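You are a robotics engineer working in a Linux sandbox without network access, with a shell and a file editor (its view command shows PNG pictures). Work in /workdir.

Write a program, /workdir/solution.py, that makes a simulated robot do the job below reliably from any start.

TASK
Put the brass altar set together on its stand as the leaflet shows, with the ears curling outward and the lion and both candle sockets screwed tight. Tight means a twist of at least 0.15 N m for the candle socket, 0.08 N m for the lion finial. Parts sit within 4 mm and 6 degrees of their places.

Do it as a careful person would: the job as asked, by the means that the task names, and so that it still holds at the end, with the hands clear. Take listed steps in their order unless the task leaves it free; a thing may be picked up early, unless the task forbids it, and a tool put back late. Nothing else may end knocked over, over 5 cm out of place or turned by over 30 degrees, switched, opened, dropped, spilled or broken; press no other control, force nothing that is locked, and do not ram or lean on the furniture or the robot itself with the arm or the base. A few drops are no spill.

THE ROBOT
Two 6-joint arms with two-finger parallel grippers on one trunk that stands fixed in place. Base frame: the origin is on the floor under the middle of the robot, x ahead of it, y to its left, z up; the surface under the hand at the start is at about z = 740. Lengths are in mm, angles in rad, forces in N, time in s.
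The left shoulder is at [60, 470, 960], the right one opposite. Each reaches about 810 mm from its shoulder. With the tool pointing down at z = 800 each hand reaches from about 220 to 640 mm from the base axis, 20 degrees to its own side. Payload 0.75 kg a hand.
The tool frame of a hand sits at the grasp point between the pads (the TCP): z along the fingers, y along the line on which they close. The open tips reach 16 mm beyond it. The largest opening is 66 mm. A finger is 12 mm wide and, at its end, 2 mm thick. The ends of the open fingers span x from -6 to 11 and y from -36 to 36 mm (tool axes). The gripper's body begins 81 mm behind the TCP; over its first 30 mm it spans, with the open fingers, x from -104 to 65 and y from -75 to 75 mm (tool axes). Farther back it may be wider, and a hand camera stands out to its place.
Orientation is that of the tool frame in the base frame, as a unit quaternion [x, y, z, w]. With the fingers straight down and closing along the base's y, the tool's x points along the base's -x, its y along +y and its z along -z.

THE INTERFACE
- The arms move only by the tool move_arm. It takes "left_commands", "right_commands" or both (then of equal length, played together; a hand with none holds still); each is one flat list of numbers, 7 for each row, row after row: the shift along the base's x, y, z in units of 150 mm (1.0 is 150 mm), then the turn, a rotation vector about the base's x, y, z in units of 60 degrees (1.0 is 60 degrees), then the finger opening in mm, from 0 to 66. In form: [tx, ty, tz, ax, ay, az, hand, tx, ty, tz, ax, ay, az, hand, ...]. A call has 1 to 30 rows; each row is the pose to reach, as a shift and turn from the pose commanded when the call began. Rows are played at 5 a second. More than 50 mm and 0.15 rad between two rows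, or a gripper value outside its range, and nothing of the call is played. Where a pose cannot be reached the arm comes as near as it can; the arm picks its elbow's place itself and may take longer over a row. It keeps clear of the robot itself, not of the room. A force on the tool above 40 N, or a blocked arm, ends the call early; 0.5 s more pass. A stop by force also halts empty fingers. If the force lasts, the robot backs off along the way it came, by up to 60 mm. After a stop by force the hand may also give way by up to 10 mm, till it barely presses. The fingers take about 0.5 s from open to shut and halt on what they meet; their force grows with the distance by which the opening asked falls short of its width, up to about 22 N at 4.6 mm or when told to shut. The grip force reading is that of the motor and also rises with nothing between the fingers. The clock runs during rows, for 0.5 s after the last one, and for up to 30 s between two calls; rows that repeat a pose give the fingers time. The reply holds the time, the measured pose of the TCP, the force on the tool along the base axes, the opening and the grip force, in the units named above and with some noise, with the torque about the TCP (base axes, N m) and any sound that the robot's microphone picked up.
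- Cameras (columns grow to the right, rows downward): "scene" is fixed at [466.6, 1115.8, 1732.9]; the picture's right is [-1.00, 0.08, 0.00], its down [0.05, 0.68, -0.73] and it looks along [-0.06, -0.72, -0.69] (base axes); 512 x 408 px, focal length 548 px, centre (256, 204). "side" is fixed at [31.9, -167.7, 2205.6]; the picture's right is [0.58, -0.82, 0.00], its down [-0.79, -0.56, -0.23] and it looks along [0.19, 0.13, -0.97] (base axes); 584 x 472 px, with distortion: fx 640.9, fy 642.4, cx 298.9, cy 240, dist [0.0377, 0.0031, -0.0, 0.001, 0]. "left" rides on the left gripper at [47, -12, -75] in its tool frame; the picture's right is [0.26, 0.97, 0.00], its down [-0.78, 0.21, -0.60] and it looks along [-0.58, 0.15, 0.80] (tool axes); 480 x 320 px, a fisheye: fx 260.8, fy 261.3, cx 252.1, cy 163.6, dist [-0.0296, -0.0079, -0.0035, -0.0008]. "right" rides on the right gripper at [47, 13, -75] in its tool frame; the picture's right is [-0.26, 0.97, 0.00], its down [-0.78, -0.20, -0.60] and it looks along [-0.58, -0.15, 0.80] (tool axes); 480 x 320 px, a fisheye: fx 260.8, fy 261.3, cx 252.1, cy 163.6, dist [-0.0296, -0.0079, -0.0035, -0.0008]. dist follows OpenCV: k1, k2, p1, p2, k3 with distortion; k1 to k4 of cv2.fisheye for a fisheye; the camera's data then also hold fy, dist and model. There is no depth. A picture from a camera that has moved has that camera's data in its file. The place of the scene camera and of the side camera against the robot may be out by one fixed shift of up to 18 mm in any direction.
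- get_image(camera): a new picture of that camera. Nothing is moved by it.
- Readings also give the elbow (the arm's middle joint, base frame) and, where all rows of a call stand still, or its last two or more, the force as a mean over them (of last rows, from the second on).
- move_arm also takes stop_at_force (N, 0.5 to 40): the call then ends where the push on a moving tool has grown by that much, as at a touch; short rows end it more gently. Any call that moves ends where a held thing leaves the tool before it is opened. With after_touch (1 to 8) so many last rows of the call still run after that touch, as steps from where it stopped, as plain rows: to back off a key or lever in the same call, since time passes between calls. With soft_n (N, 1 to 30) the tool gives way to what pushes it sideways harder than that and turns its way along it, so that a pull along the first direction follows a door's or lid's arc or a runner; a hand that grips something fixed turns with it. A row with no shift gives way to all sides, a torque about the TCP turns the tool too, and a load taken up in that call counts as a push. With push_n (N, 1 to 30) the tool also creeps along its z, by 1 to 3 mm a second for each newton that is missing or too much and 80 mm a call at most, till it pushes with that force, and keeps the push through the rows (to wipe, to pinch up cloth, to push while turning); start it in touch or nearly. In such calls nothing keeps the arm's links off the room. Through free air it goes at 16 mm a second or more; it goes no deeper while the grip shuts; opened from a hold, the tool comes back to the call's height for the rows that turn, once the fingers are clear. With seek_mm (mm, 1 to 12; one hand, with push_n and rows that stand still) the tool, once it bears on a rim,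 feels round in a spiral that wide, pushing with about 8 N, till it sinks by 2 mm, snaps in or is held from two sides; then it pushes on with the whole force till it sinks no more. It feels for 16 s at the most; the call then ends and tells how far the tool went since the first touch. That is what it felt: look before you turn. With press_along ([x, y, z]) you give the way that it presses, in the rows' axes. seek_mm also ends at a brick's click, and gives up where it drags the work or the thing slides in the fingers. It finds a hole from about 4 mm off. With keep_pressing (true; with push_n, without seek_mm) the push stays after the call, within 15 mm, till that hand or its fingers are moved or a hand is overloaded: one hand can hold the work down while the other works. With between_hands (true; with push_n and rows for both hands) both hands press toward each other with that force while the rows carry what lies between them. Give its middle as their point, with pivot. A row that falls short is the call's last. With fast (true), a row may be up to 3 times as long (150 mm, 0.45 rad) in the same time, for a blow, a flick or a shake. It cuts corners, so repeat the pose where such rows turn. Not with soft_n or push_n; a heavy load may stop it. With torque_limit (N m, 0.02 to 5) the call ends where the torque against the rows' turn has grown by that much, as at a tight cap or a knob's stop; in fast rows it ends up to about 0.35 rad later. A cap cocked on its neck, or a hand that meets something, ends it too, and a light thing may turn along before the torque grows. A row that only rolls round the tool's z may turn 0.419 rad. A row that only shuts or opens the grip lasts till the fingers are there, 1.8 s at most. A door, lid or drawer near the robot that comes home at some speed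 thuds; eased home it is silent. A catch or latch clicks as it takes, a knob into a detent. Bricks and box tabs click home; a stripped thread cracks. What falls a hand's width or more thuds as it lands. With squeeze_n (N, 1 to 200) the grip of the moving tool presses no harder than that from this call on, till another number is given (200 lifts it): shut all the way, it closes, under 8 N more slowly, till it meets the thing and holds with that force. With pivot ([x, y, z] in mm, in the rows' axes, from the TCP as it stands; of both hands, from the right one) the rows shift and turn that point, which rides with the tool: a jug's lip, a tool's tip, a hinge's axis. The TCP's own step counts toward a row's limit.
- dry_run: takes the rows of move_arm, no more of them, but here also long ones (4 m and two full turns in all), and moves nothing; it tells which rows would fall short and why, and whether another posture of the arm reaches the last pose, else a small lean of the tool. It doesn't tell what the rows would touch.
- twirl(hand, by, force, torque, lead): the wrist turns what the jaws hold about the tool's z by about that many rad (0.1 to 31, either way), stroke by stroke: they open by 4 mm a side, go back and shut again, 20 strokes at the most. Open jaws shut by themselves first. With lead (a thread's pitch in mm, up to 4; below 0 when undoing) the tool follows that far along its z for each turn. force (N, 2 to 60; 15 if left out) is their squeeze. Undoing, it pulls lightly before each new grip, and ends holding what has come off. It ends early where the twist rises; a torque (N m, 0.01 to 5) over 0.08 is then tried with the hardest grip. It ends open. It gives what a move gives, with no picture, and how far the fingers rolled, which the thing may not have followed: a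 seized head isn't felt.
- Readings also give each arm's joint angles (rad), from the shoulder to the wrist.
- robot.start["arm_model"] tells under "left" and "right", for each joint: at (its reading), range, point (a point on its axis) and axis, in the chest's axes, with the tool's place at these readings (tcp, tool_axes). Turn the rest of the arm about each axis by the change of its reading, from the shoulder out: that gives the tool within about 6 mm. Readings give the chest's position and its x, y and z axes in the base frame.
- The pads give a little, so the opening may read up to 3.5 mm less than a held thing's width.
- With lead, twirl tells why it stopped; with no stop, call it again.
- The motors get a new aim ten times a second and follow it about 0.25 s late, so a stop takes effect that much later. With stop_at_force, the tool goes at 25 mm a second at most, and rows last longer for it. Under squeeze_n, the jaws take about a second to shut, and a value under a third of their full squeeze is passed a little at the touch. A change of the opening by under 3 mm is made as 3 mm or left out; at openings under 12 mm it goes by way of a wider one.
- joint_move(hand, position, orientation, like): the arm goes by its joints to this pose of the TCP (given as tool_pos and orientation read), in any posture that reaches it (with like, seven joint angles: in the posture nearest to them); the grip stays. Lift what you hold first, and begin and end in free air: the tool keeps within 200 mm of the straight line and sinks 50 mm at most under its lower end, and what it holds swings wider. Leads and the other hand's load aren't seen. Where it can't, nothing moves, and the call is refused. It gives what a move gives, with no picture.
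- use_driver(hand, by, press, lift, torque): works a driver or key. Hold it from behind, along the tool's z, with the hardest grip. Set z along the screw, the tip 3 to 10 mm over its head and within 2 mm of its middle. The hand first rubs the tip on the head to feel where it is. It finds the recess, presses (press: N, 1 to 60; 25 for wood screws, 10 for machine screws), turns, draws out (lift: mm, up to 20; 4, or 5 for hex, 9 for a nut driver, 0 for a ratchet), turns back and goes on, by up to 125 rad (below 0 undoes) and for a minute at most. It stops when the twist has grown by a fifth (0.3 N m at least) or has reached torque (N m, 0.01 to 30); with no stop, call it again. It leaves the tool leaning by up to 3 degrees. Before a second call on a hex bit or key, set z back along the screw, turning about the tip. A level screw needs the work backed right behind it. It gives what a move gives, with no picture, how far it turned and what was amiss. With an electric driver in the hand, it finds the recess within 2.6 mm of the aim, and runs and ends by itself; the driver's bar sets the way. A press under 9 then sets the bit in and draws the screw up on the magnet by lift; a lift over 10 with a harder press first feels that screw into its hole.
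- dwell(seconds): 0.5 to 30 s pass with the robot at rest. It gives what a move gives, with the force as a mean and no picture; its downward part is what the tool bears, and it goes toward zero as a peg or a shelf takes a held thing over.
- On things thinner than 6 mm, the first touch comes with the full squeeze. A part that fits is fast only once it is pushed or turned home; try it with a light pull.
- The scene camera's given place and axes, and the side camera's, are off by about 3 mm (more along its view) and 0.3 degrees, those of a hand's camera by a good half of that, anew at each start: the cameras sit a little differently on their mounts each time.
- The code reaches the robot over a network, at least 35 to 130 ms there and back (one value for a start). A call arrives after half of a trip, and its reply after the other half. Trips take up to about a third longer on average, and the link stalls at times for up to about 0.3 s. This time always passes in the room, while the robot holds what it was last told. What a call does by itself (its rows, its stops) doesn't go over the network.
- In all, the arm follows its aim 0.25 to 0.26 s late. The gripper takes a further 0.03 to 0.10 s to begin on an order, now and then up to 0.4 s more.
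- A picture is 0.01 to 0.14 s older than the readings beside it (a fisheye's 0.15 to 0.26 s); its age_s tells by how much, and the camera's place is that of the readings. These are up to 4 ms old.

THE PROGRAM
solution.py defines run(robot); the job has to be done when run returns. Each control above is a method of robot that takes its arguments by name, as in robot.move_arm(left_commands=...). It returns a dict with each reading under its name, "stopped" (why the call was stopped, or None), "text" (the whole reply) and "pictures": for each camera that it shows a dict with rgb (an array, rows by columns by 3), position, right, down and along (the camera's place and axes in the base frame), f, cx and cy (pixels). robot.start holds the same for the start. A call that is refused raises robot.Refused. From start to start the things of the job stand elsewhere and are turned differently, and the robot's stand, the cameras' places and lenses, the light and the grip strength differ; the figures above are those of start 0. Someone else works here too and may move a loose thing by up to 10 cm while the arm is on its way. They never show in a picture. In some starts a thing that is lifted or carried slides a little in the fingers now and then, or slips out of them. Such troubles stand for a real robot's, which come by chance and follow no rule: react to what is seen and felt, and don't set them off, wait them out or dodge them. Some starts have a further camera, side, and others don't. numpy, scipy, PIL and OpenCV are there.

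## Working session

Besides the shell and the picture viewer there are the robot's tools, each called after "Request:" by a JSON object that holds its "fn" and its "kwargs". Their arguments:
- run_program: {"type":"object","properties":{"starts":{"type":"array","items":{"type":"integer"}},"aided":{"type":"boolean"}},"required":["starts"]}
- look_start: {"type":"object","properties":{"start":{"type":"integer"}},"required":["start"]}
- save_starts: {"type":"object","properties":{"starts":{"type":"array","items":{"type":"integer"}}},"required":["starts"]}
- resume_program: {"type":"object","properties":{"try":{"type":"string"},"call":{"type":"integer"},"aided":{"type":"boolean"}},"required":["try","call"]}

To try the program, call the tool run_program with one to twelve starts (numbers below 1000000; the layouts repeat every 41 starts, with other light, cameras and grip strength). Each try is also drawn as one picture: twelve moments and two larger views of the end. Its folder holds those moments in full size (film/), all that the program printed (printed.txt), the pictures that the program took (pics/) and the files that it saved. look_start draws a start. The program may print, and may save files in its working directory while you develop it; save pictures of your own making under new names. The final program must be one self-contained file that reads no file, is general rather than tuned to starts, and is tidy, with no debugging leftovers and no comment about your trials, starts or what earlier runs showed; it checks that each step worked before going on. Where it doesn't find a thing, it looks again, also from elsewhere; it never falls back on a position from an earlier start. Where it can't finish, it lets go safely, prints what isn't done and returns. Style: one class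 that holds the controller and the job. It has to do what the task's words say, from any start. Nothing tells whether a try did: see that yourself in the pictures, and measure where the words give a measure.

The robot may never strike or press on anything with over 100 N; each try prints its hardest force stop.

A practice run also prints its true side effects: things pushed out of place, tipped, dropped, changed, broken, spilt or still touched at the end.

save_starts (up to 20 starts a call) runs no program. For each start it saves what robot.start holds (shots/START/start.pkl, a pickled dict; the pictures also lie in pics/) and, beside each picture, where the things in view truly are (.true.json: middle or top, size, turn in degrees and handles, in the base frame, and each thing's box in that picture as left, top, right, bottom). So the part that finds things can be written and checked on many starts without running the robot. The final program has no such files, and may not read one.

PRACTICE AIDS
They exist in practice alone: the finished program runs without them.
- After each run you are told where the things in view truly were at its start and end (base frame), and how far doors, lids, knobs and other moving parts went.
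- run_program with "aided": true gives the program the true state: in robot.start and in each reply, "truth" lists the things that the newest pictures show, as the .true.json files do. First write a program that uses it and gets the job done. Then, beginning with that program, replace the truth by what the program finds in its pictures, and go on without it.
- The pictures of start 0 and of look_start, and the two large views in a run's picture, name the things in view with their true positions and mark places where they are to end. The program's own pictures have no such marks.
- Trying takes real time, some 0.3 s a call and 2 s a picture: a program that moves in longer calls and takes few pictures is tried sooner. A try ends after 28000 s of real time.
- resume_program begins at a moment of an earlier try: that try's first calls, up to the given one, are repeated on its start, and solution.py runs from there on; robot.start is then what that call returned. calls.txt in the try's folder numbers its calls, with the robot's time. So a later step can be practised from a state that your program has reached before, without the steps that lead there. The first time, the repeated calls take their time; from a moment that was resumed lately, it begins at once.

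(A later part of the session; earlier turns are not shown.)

```bash
cd /workdir && cat src/e_job.py
```

```text
from b_see import *
from d_parts import *

# ---------------------------------------------------------------- the controller and the job

ARM_DOUBT = np.r_[np.array([1.2, 0.6, 0.7, 3.2, 2.5, 3.0]) * DEG, spread((0.4, 0.5, 0.05), (7, 3.5, 1.2)),
                  spread(0.25, (1.5, 1.5, 2.8))]  # joints' zeros, the shoulder's mount, the camera's mount
ROUNDING = 0.032 * DEG  # of the joints' readings
COUNTS = {"stand": 1, "rack": 1, "burner": 1, "ear": 2, "lid": 1, "lion": 1, "foot": 2, "baluster": 2, "catcher": 2,
          "sleeve": 2, "socket": 2, "candle": 2}
RELAY_COST = 2.5
MISHAPS = 4
PADS = at(2.5, 0, 10)
SLIDE = spread((2, 15, 3), (7, 0.7, 7))  # how far a thing may shift between the pads
CELL = 4.0
GRID = np.stack(np.meshgrid(np.arange(100, 1000, CELL), np.arange(-700, 850, CELL), indexing="ij"), -1)


class AltarJob:
    """Holds what is known of the arms and the parts, moves the arms and does the job."""

    def __init__(self, robot):
        self.robot = robot
        self.rng = np.random.default_rng(1)
        self.arms = [Rec(hand=hand, span=np.arange(24) + 24 * i, error=np.zeros(24), held=None, hold=None,
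                         read=np.zeros(6), opening=66.0, press=0.0, way_out=[], trim=np.zeros(12),
                         trim_cov=np.diag(np.full(18, 0.07 * DEG) ** 2))
                     for i, hand in enumerate(HANDS)]
        kinds = [kind for kind, count in COUNTS.items() for _ in range(count)]
        self.things = [Rec(kind=kind, form=KINDS[kind], span=np.arange(6) + 48 + 6 * i, T=np.eye(4), holder=None,
                           lost=True, seat=None, fit=None) for i, kind in enumerate(kinds)]
        self.cov = np.diag(np.r_[ARM_DOUBT, np.zeros(6), ARM_DOUBT, np.zeros(6), np.ones(6 * len(kinds))] ** 2)
        self.seats = seats_on(self.things[0])
        self.room, self.bare, self.ghosts, self.shunned = None, None, [], []
        self.note(robot.start)
        for arm in self.arms:
            arm.mount = inverse(self.tool(arm)) @ read_camera(robot.start["pictures"][arm.hand]).given
            self.forget_aim(arm)

    def all_of(self, kind):
        return [thing for thing in self.things if thing.kind == kind]

    # ------------------------------------------------------------ readings and motion

    def note(self, reply):
        """Keeps the readings of a reply. The tool's place refines the rounded joint angles."""
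        for arm in self.arms:
            q = np.array(reply[arm.hand + "_joint angles"])[JOINTS] * SENSE[arm.hand]
            if abs(q - arm.read).max() > 0.04 * DEG:
                links = frames(SHOULDER[arm.hand], q)
                J = (adjoint(pose(-links[-1][:3, 3])) @ joint_twists(links))[3:]
                miss = np.array(reply[arm.hand + "_tool_pos"]) - links[-1][:3, 3]
                arm.read, arm.q = q, q + J.T @ np.linalg.solve(J @ J.T + 1e5 * np.eye(3), miss)
                self.new_stance(arm)
            arm.gap, arm.squeeze = reply[arm.hand + "_finger_gap"], reply[arm.hand + "_grip_force"]
            arm.force = np.array(reply.get(arm.hand + "_mean force", reply[arm.hand + "_ft_force"]))
            arm.torque = np.array(reply[arm.hand + "_torque"])
        return reply

    def new_stance(self, arm):
        """Forgets what pictures have told of the rounding of an arm's readings."""
        span = arm.span[18:]
        arm.error[18:], self.cov[span], self.cov[:, span] = 0, 0, 0
        self.cov[span, span] = ROUNDING ** 2

    def links(self, arm, q=None, error=None):
        """Where the links truly are at these readings."""
        error = arm.error if error is None else error
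        return frames(SHOULDER[arm.hand] @ nudge(error[6:12]), (arm.q if q is None else q) + error[:6] + error[18:])

    def tool(self, arm, q=None):
        return self.links(arm, q)[-1]

    def joints(self, arm, T):
        """The readings at which the tool truly has these poses."""
        return joints_for(inverse(SHOULDER[arm.hand] @ nudge(arm.error[6:12])) @ T, 1) - arm.error[:6]

    def where(self, thing):
        return thing.T if thing.holder is None else self.tool(thing.holder) @ thing.T

    def give(self, arm, q):
        """How far the joints sag at these angles, and how far they trail their aim when they slide."""
        torques = weight_torques(q, (arm.held.form.kg if arm.held else 0.0) - arm.press / 9.81)
        return SAG * torques + arm.trim[:6], np.maximum(friction_band(torques) + arm.trim[6:], 0.03 * DEG)

    def aimed(self, arm):
        """The joint angles that the motors aim at."""
        options = [joints_for(inverse(SHOULDER[arm.hand]) @ arm.aim, flip) for flip in (1, -1)]
        q = min(options, key=lambda option: abs(option - arm.q).sum())
        swing = q[3] - arm.q[3] if abs(arm.q[4]) < 8 * DEG else 0.0
        return q + np.array([0, 0, 0, -1, 0, 1]) * swing

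    def send(self, arm, aims, opening=None, **options):
        """Plays tool poses, as the robot reckons them, row by row. Returns why it stopped, if it did."""
        arm.opening = arm.opening if opening is None else float(np.clip(opening, 0, 66))
        for first in range(0, len(aims), 30):
            chunk = aims[first:first + 30]
            rows = np.c_[(chunk[:, :3, 3] - arm.aim[:3, 3]) / 150,
                         twist_of(chunk @ inverse(arm.aim))[:, :3] / (60 * DEG), np.full(len(chunk), arm.opening)]
            reply = self.note(self.robot.move_arm(**{arm.hand + "_commands": rows.ravel().tolist()}, **options))
            arm.aim = chunk[-1]
            if reply["stopped"] or "out of reach" in reply["text"]:
                self.forget_aim(arm)
                self.say("stopped:", (reply["stopped"] or reply["text"].split("out of reach")[1])[:90])  # dev
                self.check_grip(arm)
                return reply["stopped"] or "out of reach"
        self.check_grip(arm)
        return None

    def check_grip(self, arm):
        thing = arm.held
        if thing and arm.gap < 0.3 * arm.hold.width:
            thing.T, thing.holder, thing.lost, arm.held = self.where(thing), None, True, None
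            raise RuntimeError(f"the {thing.kind} slipped out of the fingers")

    def forget_aim(self, arm):
        """After a call that moved the aim by itself, takes it to be where the arm would rest as it stands."""
        arm.press = 0.0
        arm.aim = frames(SHOULDER[arm.hand], arm.q - self.give(arm, arm.q)[0])[-1]
        arm.trim_cov[12:, 12:] += np.diag(spread(1.0, 5.0) ** 2)

    def play(self, arm, path, opening=None, learn=True, rest=2, **options):
        """Takes the joints through rows of angles, aiming past them by their sag and friction."""
        path = np.r_[arm.q[None], path]
        sag, band = self.give(arm, path)
        sides = [np.clip((self.aimed(arm) - arm.q + sag[0]) / band[0], -1, 1)]
        for step in np.diff(path, axis=0):
            sides.append(np.clip(sides[-1] + step / (0.07 * DEG), -1, 1))
        aims = frames(SHOULDER[arm.hand], (path - sag + np.array(sides) * band)[1:])[-1]
        lead = twist_of(inverse(arm.aim) @ aims[0])
        extra = int(max(length(lead[:3]) / 0.14, length(lead[3:]) / 45))
        aims = np.r_[between(arm.aim, aims[0], np.arange(1, extra + 1) / (extra + 1)), aims, aims[[-1] * rest]]
        stopped = self.send(arm, aims, opening, **options)
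        arm.trim_cov[:6, :6] += np.diag(np.minimum(0.002 * abs(path[-1] - path[0]) + 0.005 * DEG, 0.07 * DEG) ** 2)
        if learn and not stopped and abs(arm.q - path[-1]).max() < 5 * DEG:
            sliding = (abs(sides[-1]) > 0.99) & (abs(path[-1] - path[max(0, len(path) - 4)]) > 0.25 * DEG)
            self.learn(arm, arm.q - path[-1], sides[-1], np.where(sliding, 0.04 * DEG, 0.6 * band[-1]))
        return stopped

    def learn(self, arm, miss, sides, loose):
        """Corrects the joints' sag and friction, and the aim that the robot holds, by how far a move missed."""
        links = frames(SHOULDER[arm.hand], arm.q)
        J = adjoint(pose(-links[-1][:3, 3])) @ joint_twists(links)
        J[:3] = links[-1][:3, :3].T @ J[:3]
        spill = np.linalg.pinv(J)
        H = np.c_[np.eye(6), -np.diag(sides), spill]
        noise = spill * spread(0.13, 0.45) ** 2 @ spill.T + np.diag(loose ** 2)
        gain = arm.trim_cov @ H.T @ np.linalg.inv(H @ arm.trim_cov @ H.T + noise)
        change = gain @ miss
        arm.trim, arm.aim = arm.trim + change[:12], pose(change[15:]) @ arm.aim @ pose(turn=change[12:15])
        arm.trim_cov -= gain @ H @ arm.trim_cov

    def paced(self, arm, way, speed):
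        """Rows along a dense way of joint angles, at a speed in mm a row, eased at both ends."""
        poses = self.tool(arm, way)
        moves = twist_of(inverse(poses[:-1]) @ poses[1:])
        effort = np.max([length(moves[:, 3:]), 310 * length(moves[:, :3]), 200 * abs(np.diff(way, axis=0)).max(1)], 0)
        marks = np.r_[0, np.cumsum(effort + 1e-6)]
        count = 1
        while True:
            pace = np.minimum(np.minimum(0.4 * np.arange(1, count + 1), 0.2 * np.arange(count, 0, -1) ** 1.5), 1)
            if pace.sum() * speed >= marks[-1]:
                spots = np.cumsum(pace) / pace.sum() * marks[-1]
                return np.stack([np.interp(spots, marks, column) for column in way.T], -1)
            count += 1

    def line(self, arm, *goals, speed=20.0, **options):
        """Takes the tool straight from each true pose to the next."""
        poses = [between(*ends, np.linspace(0, 1, 25)) for ends in zip((self.tool(arm), *goals), goals)]
        way = np.unwrap(self.joints(arm, np.concatenate(poses)), axis=0)
        return self.play(arm, self.paced(arm, np.clip(way, LOWER, UPPER), speed), **options)

    def swing(self, arm, stops, speed=36.0, **options):
        """Takes the joints straight from each set of angles to the next."""
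        stops = np.array([arm.q, *stops])
        marks = np.linspace(0, len(stops) - 1, 60 * len(stops))
        way = np.stack([np.interp(marks, np.arange(len(stops)), column) for column in stops.T], -1)
        stopped = self.play(arm, self.paced(arm, way, speed), **options)
        if not stopped and abs(arm.q - stops[-1]).max() > 25 * DEG:
            self.say("REPOSE", arm.q / DEG, stops / DEG)  # dev
            self.repose(arm, stops[-1])
        return stopped

    def repose(self, arm, q):
        """Goes to these joint angles where rows have left the wrist in another posture."""
        T, like = frames(SHOULDER[arm.hand], q)[-1], np.zeros(7)
        like[JOINTS] = q * SENSE[arm.hand]
        try:
            self.note(self.robot.joint_move(hand=arm.hand, position=T[:3, 3].tolist(), like=like.tolist(),
                                            orientation=Rotation.from_matrix(T[:3, :3]).as_quat().tolist()))
        except self.robot.Refused:
            return
        arm.aim = T
        self.play(arm, q[None], learn=False, rest=2)

    def fingers(self, arm, opening, rows=3, **options):
        return self.send(arm, arm.aim[None].repeat(rows, 0), opening, **options)

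    # ------------------------------------------------------------ the filter

    def picture(self, arm):
        cam = read_camera(self.robot.get_image(camera=arm.hand)["pictures"][arm.hand])
        links = frames(SHOULDER[arm.hand], arm.q)
        J = adjoint(inverse(links[-1])) @ joint_twists(links) / spread(0.03, 0.1)[:, None]
        miss = twist_of(inverse(links[-1]) @ cam.given @ inverse(arm.mount)) / spread(0.03, 0.1)
        arm.q = arm.q + np.linalg.solve(J.T @ J + np.eye(6) / (0.05 * DEG) ** 2, J.T @ miss)
        cam.arm, cam.stances = arm, [Rec(arm=a, q=a.q, gap=a.gap, read=a.read) for a in (arm, self.other(arm))]
        return self.pose_camera(cam)

    def pose_camera(self, cam, without=None):
        """Gives a picture its camera's true pose, and the bodies that may hide something in it."""
        tools = [self.tool(stance.arm, stance.q) for stance in cam.stances]
        cam.T = tools[0] @ cam.arm.mount @ nudge(cam.arm.error[12:18])
        back = inverse(cam.T)
        cam.bodies = [(finger, back @ tool @ at(y=side * stance.gap / 2))
                      for tool, stance in zip(tools, cam.stances) for finger, side in zip(FINGERS, (1, -1))]
        cam.bodies += [(t.form.mesh, back @ self.where(t)) for t in self.things if not t.lost and t is not without]
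        return cam

    def put(self, thing, T, doubt, holder=None, frame=None):
        """Sets a thing's pose, in the base frame or in a tool's, and the doubt of it in a frame."""
        frame = pose(carry(T, thing.form.mesh.middle * UP)) if frame is None else frame
        A = adjoint(inverse(T) @ frame) * doubt
        self.cov[thing.span], self.cov[:, thing.span] = 0, 0
        self.cov[np.ix_(thing.span, thing.span)] = A @ A.T + 1e-12 * np.eye(6)
        thing.T, thing.holder, thing.lost = T, holder, False

    def loosen(self, thing, doubt, frame=None):
        """Allows that a thing has moved a little."""
        A = adjoint(inverse(thing.T) @ (pose(thing.T[:3, 3]) if frame is None else frame)) * doubt
        self.cov[np.ix_(thing.span, thing.span)] += A @ A.T

    def belief(self):
        return self.cov.copy(), [arm.error.copy() for arm in self.arms], [(thing.T, thing.fit) for thing in self.things]

    def believe(self, belief):
        self.cov = belief[0].copy()
        for arm, error in zip(self.arms, belief[1]):
            arm.error = error.copy()
        for thing, entry in zip(self.things, belief[2]):
            thing.T, thing.fit = entry

    def in_view(self, cam, things, y):
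        """The fingers and things in the camera's frame after the change y of the filter's state and of each body's
        own misfit; and how their twists follow y."""
        arm, carriers, entries = cam.arm, {None: (np.eye(4), np.zeros((6, len(y))))}, []
        for stance in cam.stances:
            hand, span = stance.arm.hand, stance.arm.span
            links, moves = self.links(stance.arm, stance.q, stance.arm.error + y[span]), np.zeros((6, len(y)))
            moves[:, span[:6]] = moves[:, span[18:]] = joint_twists(links)
            moves[:, span[6:12]] = adjoint(SHOULDER[hand])
            carriers[hand] = links[-1], moves
            entries += [(finger, hand, at(y=side * stance.gap / 2), None) for finger, side in zip(FINGERS, (1, -1))]
        entries += [(t.form.mesh, t.holder and t.holder.hand, t.T @ nudge(y[t.span]), t.span) for t in things]
        tool, eye_moves = carriers[arm.hand][0], carriers[arm.hand][1].copy()
        eye = tool @ arm.mount @ nudge((arm.error + y[arm.span])[12:18])
        eye_moves[:, arm.span[12:18]] = adjoint(eye)
        bodies, blocks = [], []
        for index, (shape, hand, T, span) in enumerate(entries):
            T, own = carriers[hand][0] @ T, len(self.cov) + 6 * index + np.arange(6)
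            block = adjoint(inverse(T)) @ (carriers[hand][1] - eye_moves)
            block[:, own] = np.eye(6)
            if span is not None:
                block[:, span] = np.eye(6)
            bodies.append((shape, inverse(eye) @ T @ nudge(y[own])))
            blocks.append(block)
        return bodies, np.concatenate(blocks)

    @staticmethod
    def misfit(cam, shape, T, floor):
        """The covariance of the twist by which a body's outline may seem to be off in one picture."""
        sight = shape.middle - inverse(T)[:3, 3]
        pixel = length(sight) / cam.f[0]
        shift = floor + 0.2 * pixel
        A = adjoint(pose(shape.middle)) * np.r_[np.full(3, shift / shape.radius), np.full(3, shift)]
        depth = np.r_[0, 0, 0, sight * 0.25 * pixel / shape.radius]
        return A @ A.T + np.outer(depth, depth)

    def absorb(self, cam, only=None, turn=(0, 0, 0), with_fingers=False):
        """Corrects the arms' errors and the things' poses by the edges in a picture, or by those of some things."""
        stale = cam.stances[0].read is not cam.arm.read
        if stale:
            self.new_stance(cam.arm)
        self.pose_camera(cam)
        things = [thing for thing in self.things if not thing.lost]
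        size, count = len(self.cov), len(things) + 4
        self.cov[cam.arm.span[:18], cam.arm.span[:18]] += (0.006 * ARM_DOUBT) ** 2
        prior = block_diag(self.cov, *[self.misfit(cam, *body, 0.08 if index > 3 else 0.8)
                                       for index, body in enumerate(cam.bodies)])
        y = np.zeros(len(prior))
        y[cam.arm.span[12:15]] = turn
        wanted = [k for k, thing in enumerate(things, 4) if only is None or any(thing is other for other in only)]
        for index in wanted:
            things[index - 4].fit = None
        for reach, shrink in ((12, (1, 0.7, 0.5)), (7, (0.4, 0.25, 0.15)), (4, (0.1, 0, 0))):
            bodies, A = self.in_view(cam, things, y)
            e = visible_edges(cam, bodies, [0, 1] * with_fingers + wanted)
            if e is None:
                return
            find_edges(cam, e, reach)
            J = np.zeros((len(e.x), count, 6))
            J[np.arange(len(e.x)), e.body] = np.c_[cross(e.x, e.normal), e.normal] / e.size[:, None]
            J, spread_of = J.reshape(len(e.x), -1), prior @ A.T
            S, start = A @ spread_of, A @ y
            wide = np.minimum(np.sqrt(((J @ S) * J).sum(1)) * 1.5, 6.0)
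            for share in shrink:
                sigma = np.hypot(share * wide, 0.9)
                offsets, trust = match(e, J @ (A @ y - start), sigma)
                weighted = J.T * trust / sigma ** 2
                solver = np.linalg.inv(np.eye(len(S)) + weighted @ J @ S)
                y = spread_of @ (solver @ (weighted @ (offsets + J @ start)))
        self.cov -= spread_of[:size] @ solver @ weighted @ J @ spread_of[:size].T
        self.cov = (self.cov + self.cov.T) / 2
        for arm in self.arms:
            arm.error = arm.error + y[arm.span]
        for index, thing in enumerate(things, 4):
            thing.T = thing.T @ nudge(y[thing.span])
            mine = some(e, (e.body == index) & e.marked)
            if len(mine.x) >= 12:
                gain, seen = contrast(cam, mine, bodies[index][1], 1.7 * np.median(mine.size))
                thing.fit = gain / seen if seen >= max(12, len(mine.x) / 2) else None
        if stale:
            self.new_stance(cam.arm)
        self.pose_camera(cam)

    # ------------------------------------------------------------ finding things

    def table_map(self, cams, stuffs, height):
        """For each cell at a height over the table: in how many pictures it shows the stuffs, and is in view."""
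        points = np.concatenate([GRID, np.full(GRID.shape[:2] + (1,), TABLE_Z + height)], -1)
        shown, seen = np.zeros(GRID.shape[:2]), np.zeros(GRID.shape[:2])
        for cam in cams:
            X = carry(inverse(cam.T), points)
            uv = project(cam, X)
            free = open_at(cam, uv) & (length(X) < 2.6 * (cam.T[2, 3] - TABLE_Z))
            like = sum(stuff_at(cam, stuff, uv) for stuff in stuffs) * free
            asked = like > 0.2
            free[asked] = np.isinf(first_hit(cam.bodies[2:], unit(X[asked]))[0])
            shown, seen = shown + like * free, seen + free
        return shown, seen

    def blobs(self, cams, stuffs, height, split):
        """Middle and area of each patch of some stuffs that no known thing accounts for, or of each of its lobes."""
        shown, seen = self.table_map(cams, stuffs, height)
        mask = ndimage.binary_opening(shown > 0.62 * seen + 0.1, np.ones((2, 2)))
        labels, count = ndimage.label(mask)
        if split and count:
            depth = ndimage.gaussian_filter(ndimage.distance_transform_edt(mask), 1.0)
            peaks, count = ndimage.label(mask & (depth == ndimage.maximum_filter(depth, 5)))
            labels = peaks[tuple(ndimage.distance_transform_edt(peaks == 0, return_indices=True)[1])] * mask
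        found = [GRID[labels == k] for k in range(1, count + 1)]
        return [Rec(middle=cells.mean(0), area=len(cells) * CELL ** 2) for cells in found if len(cells) > 6]

    def best_views(self, cams, point, count):
        """The pictures that show a point from nearest."""
        def rank(cam):
            X = carry(inverse(cam.T), point + 22 * np.r_[np.eye(3), -np.eye(3)[:2]])
            return length(X).mean() / (open_at(cam, project(cam, X)).mean() ** 3 + 1e-3)

        return [cam for cam in sorted(cams, key=rank)[:count] if rank(cam) < 2500]

    def recognise(self, cams, form, middle, reach=14.0):
        """The best pose of a kind of part at rest near a spot, and its score."""
        tries = []
        for rest in form.rests:
            upright = lean_of(rest) < 0.1
            steps = 1 if upright and form.turns > 2 else 10 // (form.turns if upright else 1)
            for step in range(steps):
                frame = at(*middle, TABLE_Z, step * 36 * DEG)
                wide = spread((0, 0, 22 * (steps > 1)), (reach, reach, 0))
                tries.append(best_pose(cams[:3], form.mesh, frame @ rest, frame, wide, self.rng, 2, 120) + (wide,))
        refined = [best_pose(cams, form.mesh, T, pose(carry(T, form.mesh.middle)), 0.4 * wide, self.rng, 3, 100)
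                   for T, _, wide in sorted(tries, key=lambda entry: -entry[1])[:2]]
        return max(refined, key=lambda entry: entry[1])

    def search(self, cams, split=False):
        """Looks in these pictures for the things that are lost."""
        for stuffs, height in (((PINE, RED), 20), ((BRASS,), 7), ((RED,), 6)):
            wanted = [t for t in self.things if t.lost and np.bincount(t.form.mesh.stuff).argmax() == stuffs[0]]
            if not wanted:
                continue
            offers = []
            for blob in self.blobs([self.pose_camera(cam) for cam in cams], stuffs, height, split):
                views = self.best_views(cams, np.r_[blob.middle, TABLE_Z + 15], 5)
                for kind in {thing.kind for thing in wanted}:
                    size = np.ptp(KINDS[kind].mesh.V, axis=0)
                    if views and (0.5 if kind == "rack" else 0.15) < blob.area / (size[0] * size[1]) < 6:
                        offers.append((*self.recognise(views, KINDS[kind], blob.middle), kind, blob))
            taken = []
            for T, score, kind, blob in sorted(offers, key=lambda offer: -offer[1]):
                thing = next((t for t in wanted if t.lost and t.kind == kind), None)
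                if thing and score > 0.5 and not any(blob is other for other in taken):
                    taken.append(blob)
                    self.set_down(thing, T, 3.0)
                    if kind == "rack":
                        self.fill_rack(cams, thing)

    def set_down(self, thing, T, doubt):
        """Notes that a thing rests at a pose, to within so many mm sideways."""
        upright = lean_of(T) < 0.1
        yaw = 0.01 if upright and thing.form.turns > 2 else min(2 * doubt / thing.form.mesh.radius / DEG, 8)
        tilt = 0.15 if upright else 4
        self.put(thing, T, spread((tilt, tilt, yaw), (doubt, doubt, 0.15 if upright else 1.0)), frame=pose(T[:3, 3]))

    def fill_rack(self, cams, rack):
        """Finds which way round the rack stands and what stands in its slots."""
        views = self.best_views([self.pose_camera(cam) for cam in cams], carry(rack.T, (0, 0, 50)), 5)
        options = []
        for R in (rack.T, rack.T @ at(yaw=np.pi)):
            found = []
            for kind, x in RACK_SLOTS:
                slot = R @ at(x, 0, RACK_FLOOR)
                found.append(max((best_pose(views, KINDS[kind].mesh, slot @ at(yaw=yaw), slot, spread(1, (3, 3, 0)),
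                                            self.rng, 2, 60) + (slot @ at(yaw=yaw), kind) for yaw in (0, np.pi)),
                                 key=lambda entry: entry[1]))
            options.append((sum(entry[1] for entry in found), R, found))
        _, R, found = max(options, key=lambda option: option[0])
        self.set_down(rack, R, 3.0)
        for _, score, slot, kind in found:
            thing = next((t for t in self.all_of(kind) if t.lost), None)
            if thing and score > 0.3:
                self.put(thing, slot, spread((2, 2, 3 if kind == "ear" else 0.01), (2, 2, 0.2)), frame=slot)

    def find_stand(self, cams):
        """Finds the stand in pictures whose cameras are not yet known well, and from it the arms' errors."""
        stand = self.all_of("stand")[0]
        shown, seen = self.table_map(cams, (WOOD, RED), STAND_TOP)
        share = (shown / (seen + 1)).astype(np.float32)
        best = (0, None)
        for yaw in np.arange(0, 180, 5) * DEG:
            spots = abs(np.stack(np.mgrid[-50:51, -50:51], -1) * CELL @ at(yaw=yaw)[:2, :2])
            votes = cv2.filter2D(share, -1, (spots < (190, 58)).all(-1).astype(np.float32), borderType=0)
            if votes.max() > best[0]:
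                best = (votes.max(), at(*GRID[np.unravel_index(votes.argmax(), votes.shape)], TABLE_Z, yaw))
        if best[1] is None:
            return False
        self.set_down(stand, best[1], 25.0)
        good = 0
        for cam in sorted(cams, key=lambda cam: -self.share_in_view(cam, stand)):
            if self.share_in_view(cam, stand) > 0.35:
                self.pose_camera(cam, stand)
                doubt = np.sqrt(np.diag(self.cov)[cam.arm.span[3:6]].sum()) / DEG
                T, score = best_pose([cam], stand.form.mesh, stand.T, cam.T, spread(min(3 * doubt + 2, 13), 0),
                                     self.rng, 5, 900)
                if score > 0.35:
                    self.absorb(cam, None, twist_of(inverse(cam.T) @ stand.T @ inverse(T) @ cam.T)[:3], True)
                    good += (stand.fit or 0) > 0.5
        return good >= 4

    def share_in_view(self, cam, thing):
        points = carry(inverse(self.pose_camera(cam).T) @ thing.T, thing.form.balls[:, :3])
        return open_at(cam, project(cam, points)).mean()

    def reabsorb(self, cams):
        """Fits everything to these pictures anew, starting from what is known."""
        self.cov[:48], self.cov[:, :48] = 0, 0
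        self.cov[:48, :48] = np.diag(np.tile(np.r_[0.4 * ARM_DOUBT, np.full(6, ROUNDING)], 2) ** 2)
        for thing in self.things:
            if not thing.lost:
                self.loosen(thing, spread((0, 0, 1 if thing.form.turns <= 2 else 0), (2, 2, 0)))
        for cam in cams:
            self.absorb(cam, with_fingers=True)

    def map_room(self, cams):
        """Finds where the table is bare, and how far each spot over it is from things that aren't of the job."""
        cells = GRID[::2, ::2]
        levels = (np.arange(42) + 0.5) * 2 * CELL
        points = np.concatenate([cells, np.full(cells.shape[:2] + (1,), TABLE_Z)], -1)

        def sight(spots):
            shown, seen = np.zeros(spots.shape[:-1]), np.zeros(spots.shape[:-1])
            for cam in cams:
                uv = project(cam, carry(inverse(cam.T), spots))
                free = open_at(cam, uv) & (stuff_at(cam, BRASS, uv) < 0.5)
                shown, seen = shown + free * (stuff_at(cam, TEAL, uv) > 0.7), seen + free
            return shown > np.minimum(0.3 * seen, 1), seen

        bare, seen = sight(points)
        hull = cv2.convexHull(np.argwhere(ndimage.binary_opening(bare, iterations=4))[:, ::-1].astype(np.int32))
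        table = cv2.fillConvexPoly(np.zeros(bare.shape, np.uint8), hull, 1) > 0
        apart = clearance(pose(points + 5 * UP), np.zeros((1, 4)), self.solids(), 60.0)
        covered = ndimage.binary_opening(~bare & (seen > 1) & (apart > 10), np.ones((3, 3)))
        taken = ndimage.binary_opening(ndimage.binary_erosion(table, iterations=3) & covered & (apart > 30), iterations=2)
        taken = ndimage.binary_dilation(taken, iterations=4, mask=covered)
        filled = np.zeros(bare.shape + levels.shape, bool)
        filled[taken] = np.cumsum(sight(points[taken][:, None] + levels[:, None] * UP)[0], axis=1) < 2
        self.room = ndimage.distance_transform_edt(~filled, 2 * CELL).astype(np.float32)
        self.bare = ndimage.distance_transform_edt(table & ~taken, 2 * CELL)
```

```bash
cd /workdir && cat src/f_plan.py
```

```text
    # ------------------------------------------------------------ planning

    def solids(self, without=()):
        """The solids of the things that stand about."""
        return self.ghosts + [entry for thing in self.things for entry in placed(thing.form.solids, thing.T)
                              if not (thing.lost or thing.holder or any(thing is other for other in without))]

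    def fixed_solids(self, arm, parked=False):
        """The table, the robot's platform and the other arm, as it stands or at its rest."""
        other = self.other(arm)
        links = self.links(other, REST * MIRROR[other.hand] if parked else None)
        limbs = [(links[5] @ at(-20, 0, -105), np.array([88, 78, 122]), 30)]
        limbs += [(links[link] @ at(z=150), np.array([55, 55, 195]), 55) for link in (1, 2)]
        return [solid(2000, 2000, 0, TABLE_Z)] + ROBOT_SOLIDS + limbs

    def free_space(self, T, balls, solids):
        """For each pose, how far balls that ride on it are from the solids and from things that aren't of the job."""
        cells = np.rint((carry(T, balls[:, :3]) - np.r_[GRID[0, 0], TABLE_Z + CELL]) / (2 * CELL)).astype(int)
        room = self.room[tuple(np.moveaxis(np.clip(cells, 0, np.array(self.room.shape) - 1), -1, 0))]
        return np.minimum(clearance(T, balls, solids), (room - balls[:, 3] - CELL).min(-1))

    def strain(self, arm, P):
        """How awkward tool poses are for an arm's joints."""
        q = self.joints(arm, P)
        ends = ramp(q - LOWER, *MARGINS[0]) + ramp(UPPER - q, *MARGINS[1])
        return 1.5 * ends.sum(-1) + 2 * ramp(q[..., 4], 7 * DEG, 28 * DEG) + 0.15 * q[..., 3] ** 2 + 0.03 * q[..., 5] ** 2

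    def crowding(self, arm, P, opening, thing, bases):
        """How closely the arm passes other things at these tool poses; the fingers may be near the thing's bases."""
        fixed, others = self.fixed_solids(arm, True), self.solids([thing, *bases])
        below = [entry for base in bases for entry in placed(base.form.solids, base.T)]
        cost = 2 * ramp(self.free_space(P, GRIPPER_BALLS, fixed + others + below), 3, 25)
        rows = np.flatnonzero(np.isfinite(cost))
        P, fingers = P[rows], finger_balls(opening)
        links = self.links(arm, self.joints(arm, P))
        cost[rows] += (2 * ramp(self.free_space(P, fingers, others + fixed[1:]), 1.5, 14)
                       + 0.5 * ramp(clearance(P, fingers, below + fixed[:1]), 0, 5)
                       + sum(ramp(self.free_space(links[link], balls, fixed + others + below), 8, 35)
                             for link, balls in LINK_BALLS))
        return cost

    def grip_costs(self, arm, thing, places, holds, rise, bases=(), keep=24):
        """The cost of each hold at each place, and of the way up from it, for each of the places' like turns."""
        P = places[:, None] @ np.array([hold.T for hold in holds])[:, None]
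        stages = [(0, 0), (rise + 20, 0), (35, 35), (17, 17)] + [(h, 0) for h in np.arange(25, rise + 10, 30)]
        cost = self.strain(arm, P)
        for stage in stages[1:3]:
            rows = np.isfinite(cost)
            cost[rows] = np.maximum(cost[rows], self.strain(arm, raised(P[rows], *stage)))
        cost[cost > np.sort(cost, -1)[..., min(keep, cost.shape[-1]) - 1, None]] = np.inf
        widths, worst = np.array([hold.width for hold in holds])[:, None], np.zeros(cost.shape)
        for width, stage in itertools.product(np.unique(widths), stages):
            rows = np.isfinite(cost + worst) & (widths == width)
            if rows.any():
                worst[rows] = np.maximum(worst[rows], self.crowding(arm, raised(P[rows], *stage), opening_for(width),
                                                                    thing, bases))
        return cost + worst

    def goal(self, seat):
        if seat.base is None:
            return seat.T
        return (seat.base.thing.T if seat.base.thing else self.goal(seat.base)) @ seat.T

    def turns_at(self, seat, thing):
        """The ways in which a thing may be turned in a seat."""
        count = 24 if thing.form.thread and seat.base else thing.form.turns
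        return at(yaw=np.arange(count) * 2 * np.pi / count)

    def bases_of(self, seat):
        """The things under a seat."""
        bases = [] if seat.base is None else [seat.base.thing] + self.bases_of(seat.base)
        return bases + [s.thing for s in self.seats if seat.base is s.base and s.done and s.T[2, 3] < seat.T[2, 3]]

    def pick_costs(self, arm, thing):
        places = thing.T @ at(yaw=np.arange(thing.form.turns) * 2 * np.pi / thing.form.turns)
        bases, rise = (self.bases_of(thing.seat), thing.seat.rise) if thing.seat else ([], 15)
        bases = bases + [rack for rack in self.all_of("rack") if not rack.lost and thing.kind in ("ear", "candle")]
        return self.grip_costs(arm, thing, places[None], thing.form.holds, rise, bases)[0], places

    def seat_costs(self, arm, thing, seat, holds):
        places = self.goal(seat) @ self.turns_at(seat, thing)
        return self.grip_costs(arm, thing, places[None], holds, seat.rise, self.bases_of(seat))[0]

    def spare_places(self, thing, count):
        """Poses at which a thing could be set down on the table."""
        form = thing.form
        cells = GRID[::2, ::2][self.bare > form.mesh.radius + 15]
        cells = cells[(cells[:, 0] > 240) & (length(cells - (400, 0)) < 520)]
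        cells = cells[self.rng.permutation(len(cells))[:12 * count]]
        apart = clearance(at(*cells.T, TABLE_Z + 10), np.zeros((1, 4)), self.solids([thing]), 150.0)
        cells = cells[apart > form.footing + 22][:count]
        rests = np.array(form.rests[:1] if lean_of(form.rests[0]) < 0.1 else form.rests)
        yaws = self.rng.uniform(0, 2 * np.pi, len(cells))
        return at(*cells.T, TABLE_Z, yaws) @ rests[self.rng.integers(len(rests), size=len(cells))]

    def relay_costs(self, thing, holds):
        """Places on the table, and what each hold costs each arm there."""
        places = self.spare_places(thing, 60 if thing.form.turns > 2 else 240)
        turned = places[:, None] @ at(yaw=np.arange(thing.form.turns) * 2 * np.pi / thing.form.turns)
        costs = [self.grip_costs(arm, thing, turned, holds, 15, keep=2).min(2) for arm in self.arms]
        return places, np.stack(costs, 1)

    def swap_costs(self, thing, holds):
        """Poses in the air, and for each pair of a left and a right hold the best pose to change hands and its cost."""
        count = 1500
        poses = pose(self.rng.uniform((280, -200, 860), (560, 250, 1060), (count, 3)),
                     Rotation.from_quat(self.rng.normal(size=(count, 4))).as_rotvec())
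        tools, solids = np.array([hold.T for hold in holds]), self.solids([thing])
        costs = []
        for arm in self.arms:
            P = poses @ tools[:, None]
            cost = self.strain(arm, P)
            cost[cost > 1.5] = np.inf
            rows = np.isfinite(cost)
            cost[rows] += self.strain(arm, raised(P[rows], 0, 45)) + ramp(self.free_space(
                P[rows], np.r_[GRIPPER_BALLS[::2], finger_balls(30)[::4]], solids + self.fixed_solids(arm)[:-3]), 35, 40)
            costs.append(cost + 0.004 * (poses[:, 2, 3] - 860))
        balls = [np.r_[GRIPPER_BALLS + [0, 0, 0, 10], finger_balls(opening_for(hold.width)), finger_balls(hold.width)]
                 for hold in holds]
        spots = [carry(hold.T, b[:, :3]) for hold, b in zip(holds, balls)]
        total, best = np.full((2, len(holds), len(holds)), np.inf)
        for h, k in itertools.product(range(len(holds)), repeat=2):
            both = costs[0][h] + costs[1][k]
            if tools[h, :3, 2] @ tools[k, :3, 2] < 0.2 and both.min() < 3:
                apart = (cdist(spots[h], spots[k]) - balls[h][:, 3:] - balls[k][:, 3]).min()
                total[h, k], best[h, k] = both.min() + ramp(apart, 3, 10), both.argmin()
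        return poses[np.where(np.isfinite(total), best, 0).astype(int)], total

    def plan(self, thing, seat, relay=True):
        """The cheapest way for a thing to its seat: straight, or with changes of grip on the table or in the air.
        Gives the cost and the first leg: its arm and hold, and the seat, or the pose and hold to change hands in.
        Without a seat, the thing is to go where it can still be taken when the parts before it are in place."""
        holds = list(thing.form.holds)
        own = np.array([hold.cost for hold in holds])
        if thing.holder:
            holds.append(Rec(T=inverse(thing.T), width=thing.holder.hold.width))
            own, picks = np.r_[own, np.inf], np.full((2, len(holds)), np.inf)
            picks[HANDS.index(thing.holder.hand), -1] = 0
        else:
            ghosts, self.ghosts = self.ghosts, []
            picks = np.array([self.pick_costs(arm, thing)[0].min(1) + own for arm in self.arms])
            self.ghosts = ghosts
        for other, hand, hold in self.shunned:
            picks[HANDS.index(hand)] += [0.7 * (other is thing and hold is option) for option in holds]
        ends = np.array([self.seat_costs(arm, thing, seat, holds).min(1) if seat else np.full(len(holds), np.inf)
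                         for arm in self.arms])
        a, h = np.unravel_index(np.argmin(picks + ends), picks.shape)
        legs = [Rec(cost=picks[a, h] + ends[a, h], arm=self.arms[a], hold=holds[h], seat=seat, swap=None)]
        if relay and legs[0].cost > RELAY_COST + 1.5:
            places, there = self.relay_costs(thing, holds)
            poses, swaps = self.swap_costs(thing, holds)
            swaps = np.array([swaps, swaps.T]) + (RELAY_COST if seat and thing.form.kg < 0.2 else np.inf)
            way = RELAY_COST + 0.002 * length(places[:, :3, 3] - self.where(thing)[:3, 3])
            onward = ends if seat else np.zeros(ends.shape)
            for _ in range(3):
                by_table = there + (way + (there + own + onward).min((1, 2)))[:, None, None]
                by_air = swaps + (own + onward[::-1])[:, None]
                onward = np.minimum(onward, np.minimum(by_table.min(0, initial=np.inf), by_air.min(2)))
            if len(places):
                p, a, h = np.unravel_index(np.argmin(by_table + picks), by_table.shape)
                spot = Rec(kind=thing.kind, base=None, T=places[p], rise=0.0, play=2.0)
                legs.append(Rec(cost=by_table[p, a, h] + picks[a, h], arm=self.arms[a], hold=holds[h], seat=spot, swap=None))
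            a, h, k = np.unravel_index(np.argmin(by_air + picks[..., None]), by_air.shape)
            legs.append(Rec(cost=by_air[a, h, k] + picks[a, h], arm=self.arms[a], hold=holds[h], seat=None,
                            swap=(poses[(h, k)[::1 - 2 * a]], holds[k])))
        return min(legs, key=lambda leg: leg.cost)

    def best_stroke(self, seat):
        """The arm, the hold and the falling yaws, 5 degrees apart, of the best stroke for screwing a part."""
        thing, options = seat.thing, []
        yaws = -np.arange(144) * 5 * DEG
        places = pose(thing.T[:3, 3]) @ at(yaw=yaws)
        for arm in self.arms:
            costs = self.grip_costs(arm, thing, places[None, :72], thing.form.thread.holds, -10, self.bases_of(seat), 72)
            for hold, cost in zip(thing.form.thread.holds, np.tile(costs[0], 2)):
                smooth = np.r_[False, abs(np.diff(self.joints(arm, places @ hold.T), axis=0)).max(1) < 16 * DEG]
                for limit in (1.5, 2.5, 4.0):
                    first = 0
                    for k in range(144):
                        if cost[k] > limit or not smooth[k]:
                            first = k + 1
                        elif k - first >= 8:
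                            options.append((30 / (k - first) + 0.35 * limit + 2 * hold.cost, arm, hold, yaws[first:k + 1]))
        if not options:
            raise RuntimeError(f"no hand can turn the {thing.kind}")
        return min(options, key=lambda option: option[0])[1:]

    def route(self, arm, q, opening):
        """The shortest of some ways to these joint angles that keeps clear of everything, and its room to spare.
        An empty hand keeps high; a load stays low."""
        balls = np.r_[GRIPPER_BALLS, finger_balls(arm.gap if arm.held else max(opening, arm.gap))]
        if arm.held:
            balls = np.r_[balls, np.c_[carry(arm.held.T, arm.held.form.balls[:, :3]), np.full(24, 3.0)]]
        solids, lift = self.solids() + self.fixed_solids(arm), np.array([0, -1, 0.15, 0, 0.85, 0]) * DEG
        ways = [[arm.q + a * lift, q + b * lift] for a, b in itertools.product((0, 3, 6, 10, 15, 22, 30), repeat=2)]
        ways += [[end + self.rng.uniform(0, 35) * lift + self.rng.normal(0, size, 6) * [4, 6, 12, 10, 15, 15] * DEG
                  for end in (arm.q, q)] for size in np.linspace(0.3, 2, 120)]
        ways = [np.array([arm.q, *np.clip(way, *ROOMY), q]) for way in ways]
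        best = (-np.inf, None)
        for stops in sorted(ways, key=lambda way: length(np.diff(way, axis=0) * [3, 3, 2, 1, 1, 0.5]).sum()):
            count = np.ceil(length(np.diff(stops, axis=0) * [3, 3, 2, 1, 1, 0.6]) / (6 * DEG)).astype(int) + 1
            links = self.links(arm, np.concatenate([np.linspace(*ends, n) for *ends, n in zip(stops, stops[1:], count)]))
            space = np.min([self.free_space(links[link], b, solids) for link, b in LINK_BALLS + [(5, balls)]], 0)
            height = (carry(links[5], balls[:, :3])[..., 2] - balls[:, 3]).min(1) - TABLE_Z
            first, last = (length(links[5][:, :3, 3] - links[5][end, :3, 3]) for end in (0, -1))
            spare = space + 3 - np.minimum(np.minimum(space[0] + 0.15 * first, space[-1] + 0.15 * last), 28)
            if not arm.held:
                wanted = np.minimum(np.minimum(height[0] + 0.6 * first, height[-1] + 0.6 * last), 190)
                spare = np.minimum(spare, 0.05 * (height - wanted + 30))
            best = max(best, (spare.min() + 3 * min(space.min() - min(space[0], space[-1], 3), 0), stops[1:]),
                       key=lambda entry: entry[0])
            if best[0] >= 0:
                break
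        return best

    def travel(self, arm, q, opening=None):
        opening = arm.opening if opening is None else opening
        spare, stops = self.route(arm, q, opening)
        if spare < -3: self.say("travel spare", round(spare, 1))  # dev
        if spare < -20:
            raise RuntimeError(f"the {arm.hand} arm has no free way")
        if self.swing(arm, stops, 24.0 if arm.held else 36.0, opening=opening):
            raise RuntimeError(f"the {arm.hand} arm was stopped on its way")

    def other(self, arm):
        return self.arms[arm is self.arms[0]]

    def park(self, arm):
        if abs(arm.q - REST * MIRROR[arm.hand]).max() > 6 * DEG:
            self.travel(arm, REST * MIRROR[arm.hand])

    def viewpoint(self, arm, points, shunned=(), steep=0.0, nearest=140.0):
        """Joint angles, with a free way there, at which an arm's camera shows some points well: from across the
        shunned lines of sight, and with a sight that falls by about so much. None if there are none."""
        count, middle = 8000, np.mean(points, 0)
        sight = unit(self.rng.normal(size=(count, 3)))
        sight[:, 2] = -abs(sight[:, 2])
        far = self.rng.uniform(nearest, nearest + 300, count)
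        right = unit(cross(sight, self.rng.normal(size=(count, 3))))
        eye = pose(middle - far[:, None] * sight)
        eye[:, :3, :3] = np.stack([right, cross(sight, right), sight], -1)
        P = eye @ pose(turn=(-14 * DEG, 0, 0)) @ inverse(arm.mount)
        q = self.joints(arm, P)
        cost = 0.5 * self.strain(arm, P) + far / 80 + 4 * (sight[:, 2] + steep) ** 2
        cost[((q < ROOMY[0]) | (q > ROOMY[1])).any(1)] = np.inf
        cost += sum(3 * (sight @ line) ** 2 for line in shunned)
        order = np.argsort(cost)[:500]
        order = order[np.isfinite(cost[order])]
        P, eye, cost = P[order], eye[order, :3, 3], cost[order]
        solids, q = self.solids() + self.fixed_solids(arm), self.joints(arm, P)
        links, other = self.links(arm, q), self.other(arm)
        for link, balls in LINK_BALLS + [(5, np.r_[GRIPPER_BALLS, finger_balls(66)])]:
            cost += ramp(self.free_space(links[link], balls, solids), 25, 40)
        balls = np.r_[GRIPPER_BALLS, finger_balls(other.gap)]
        spots = carry(self.tool(other), balls[:, :3])
        for point in points:
            rays = unit(eye - point)
            reach = np.clip((spots - point) @ rays.T, 0, 500)
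            miss = length((spots - point)[:, None] - reach[..., None] * rays) - balls[:, 3:]
            marks = pose(point + rays[:, None] * np.arange(16, 220, 6)[:, None])
            hidden = (miss.min(0) < 1) | (clearance(marks, np.zeros((1, 4)), self.solids(), 5.0).min(1) < 0)
            cost += 6.0 * hidden / len(points)
        return next((q[k] for k in np.argsort(cost)[:6] if np.isfinite(cost[k]) and self.route(arm, q[k], 66)[0] > -8),
                    None)
```

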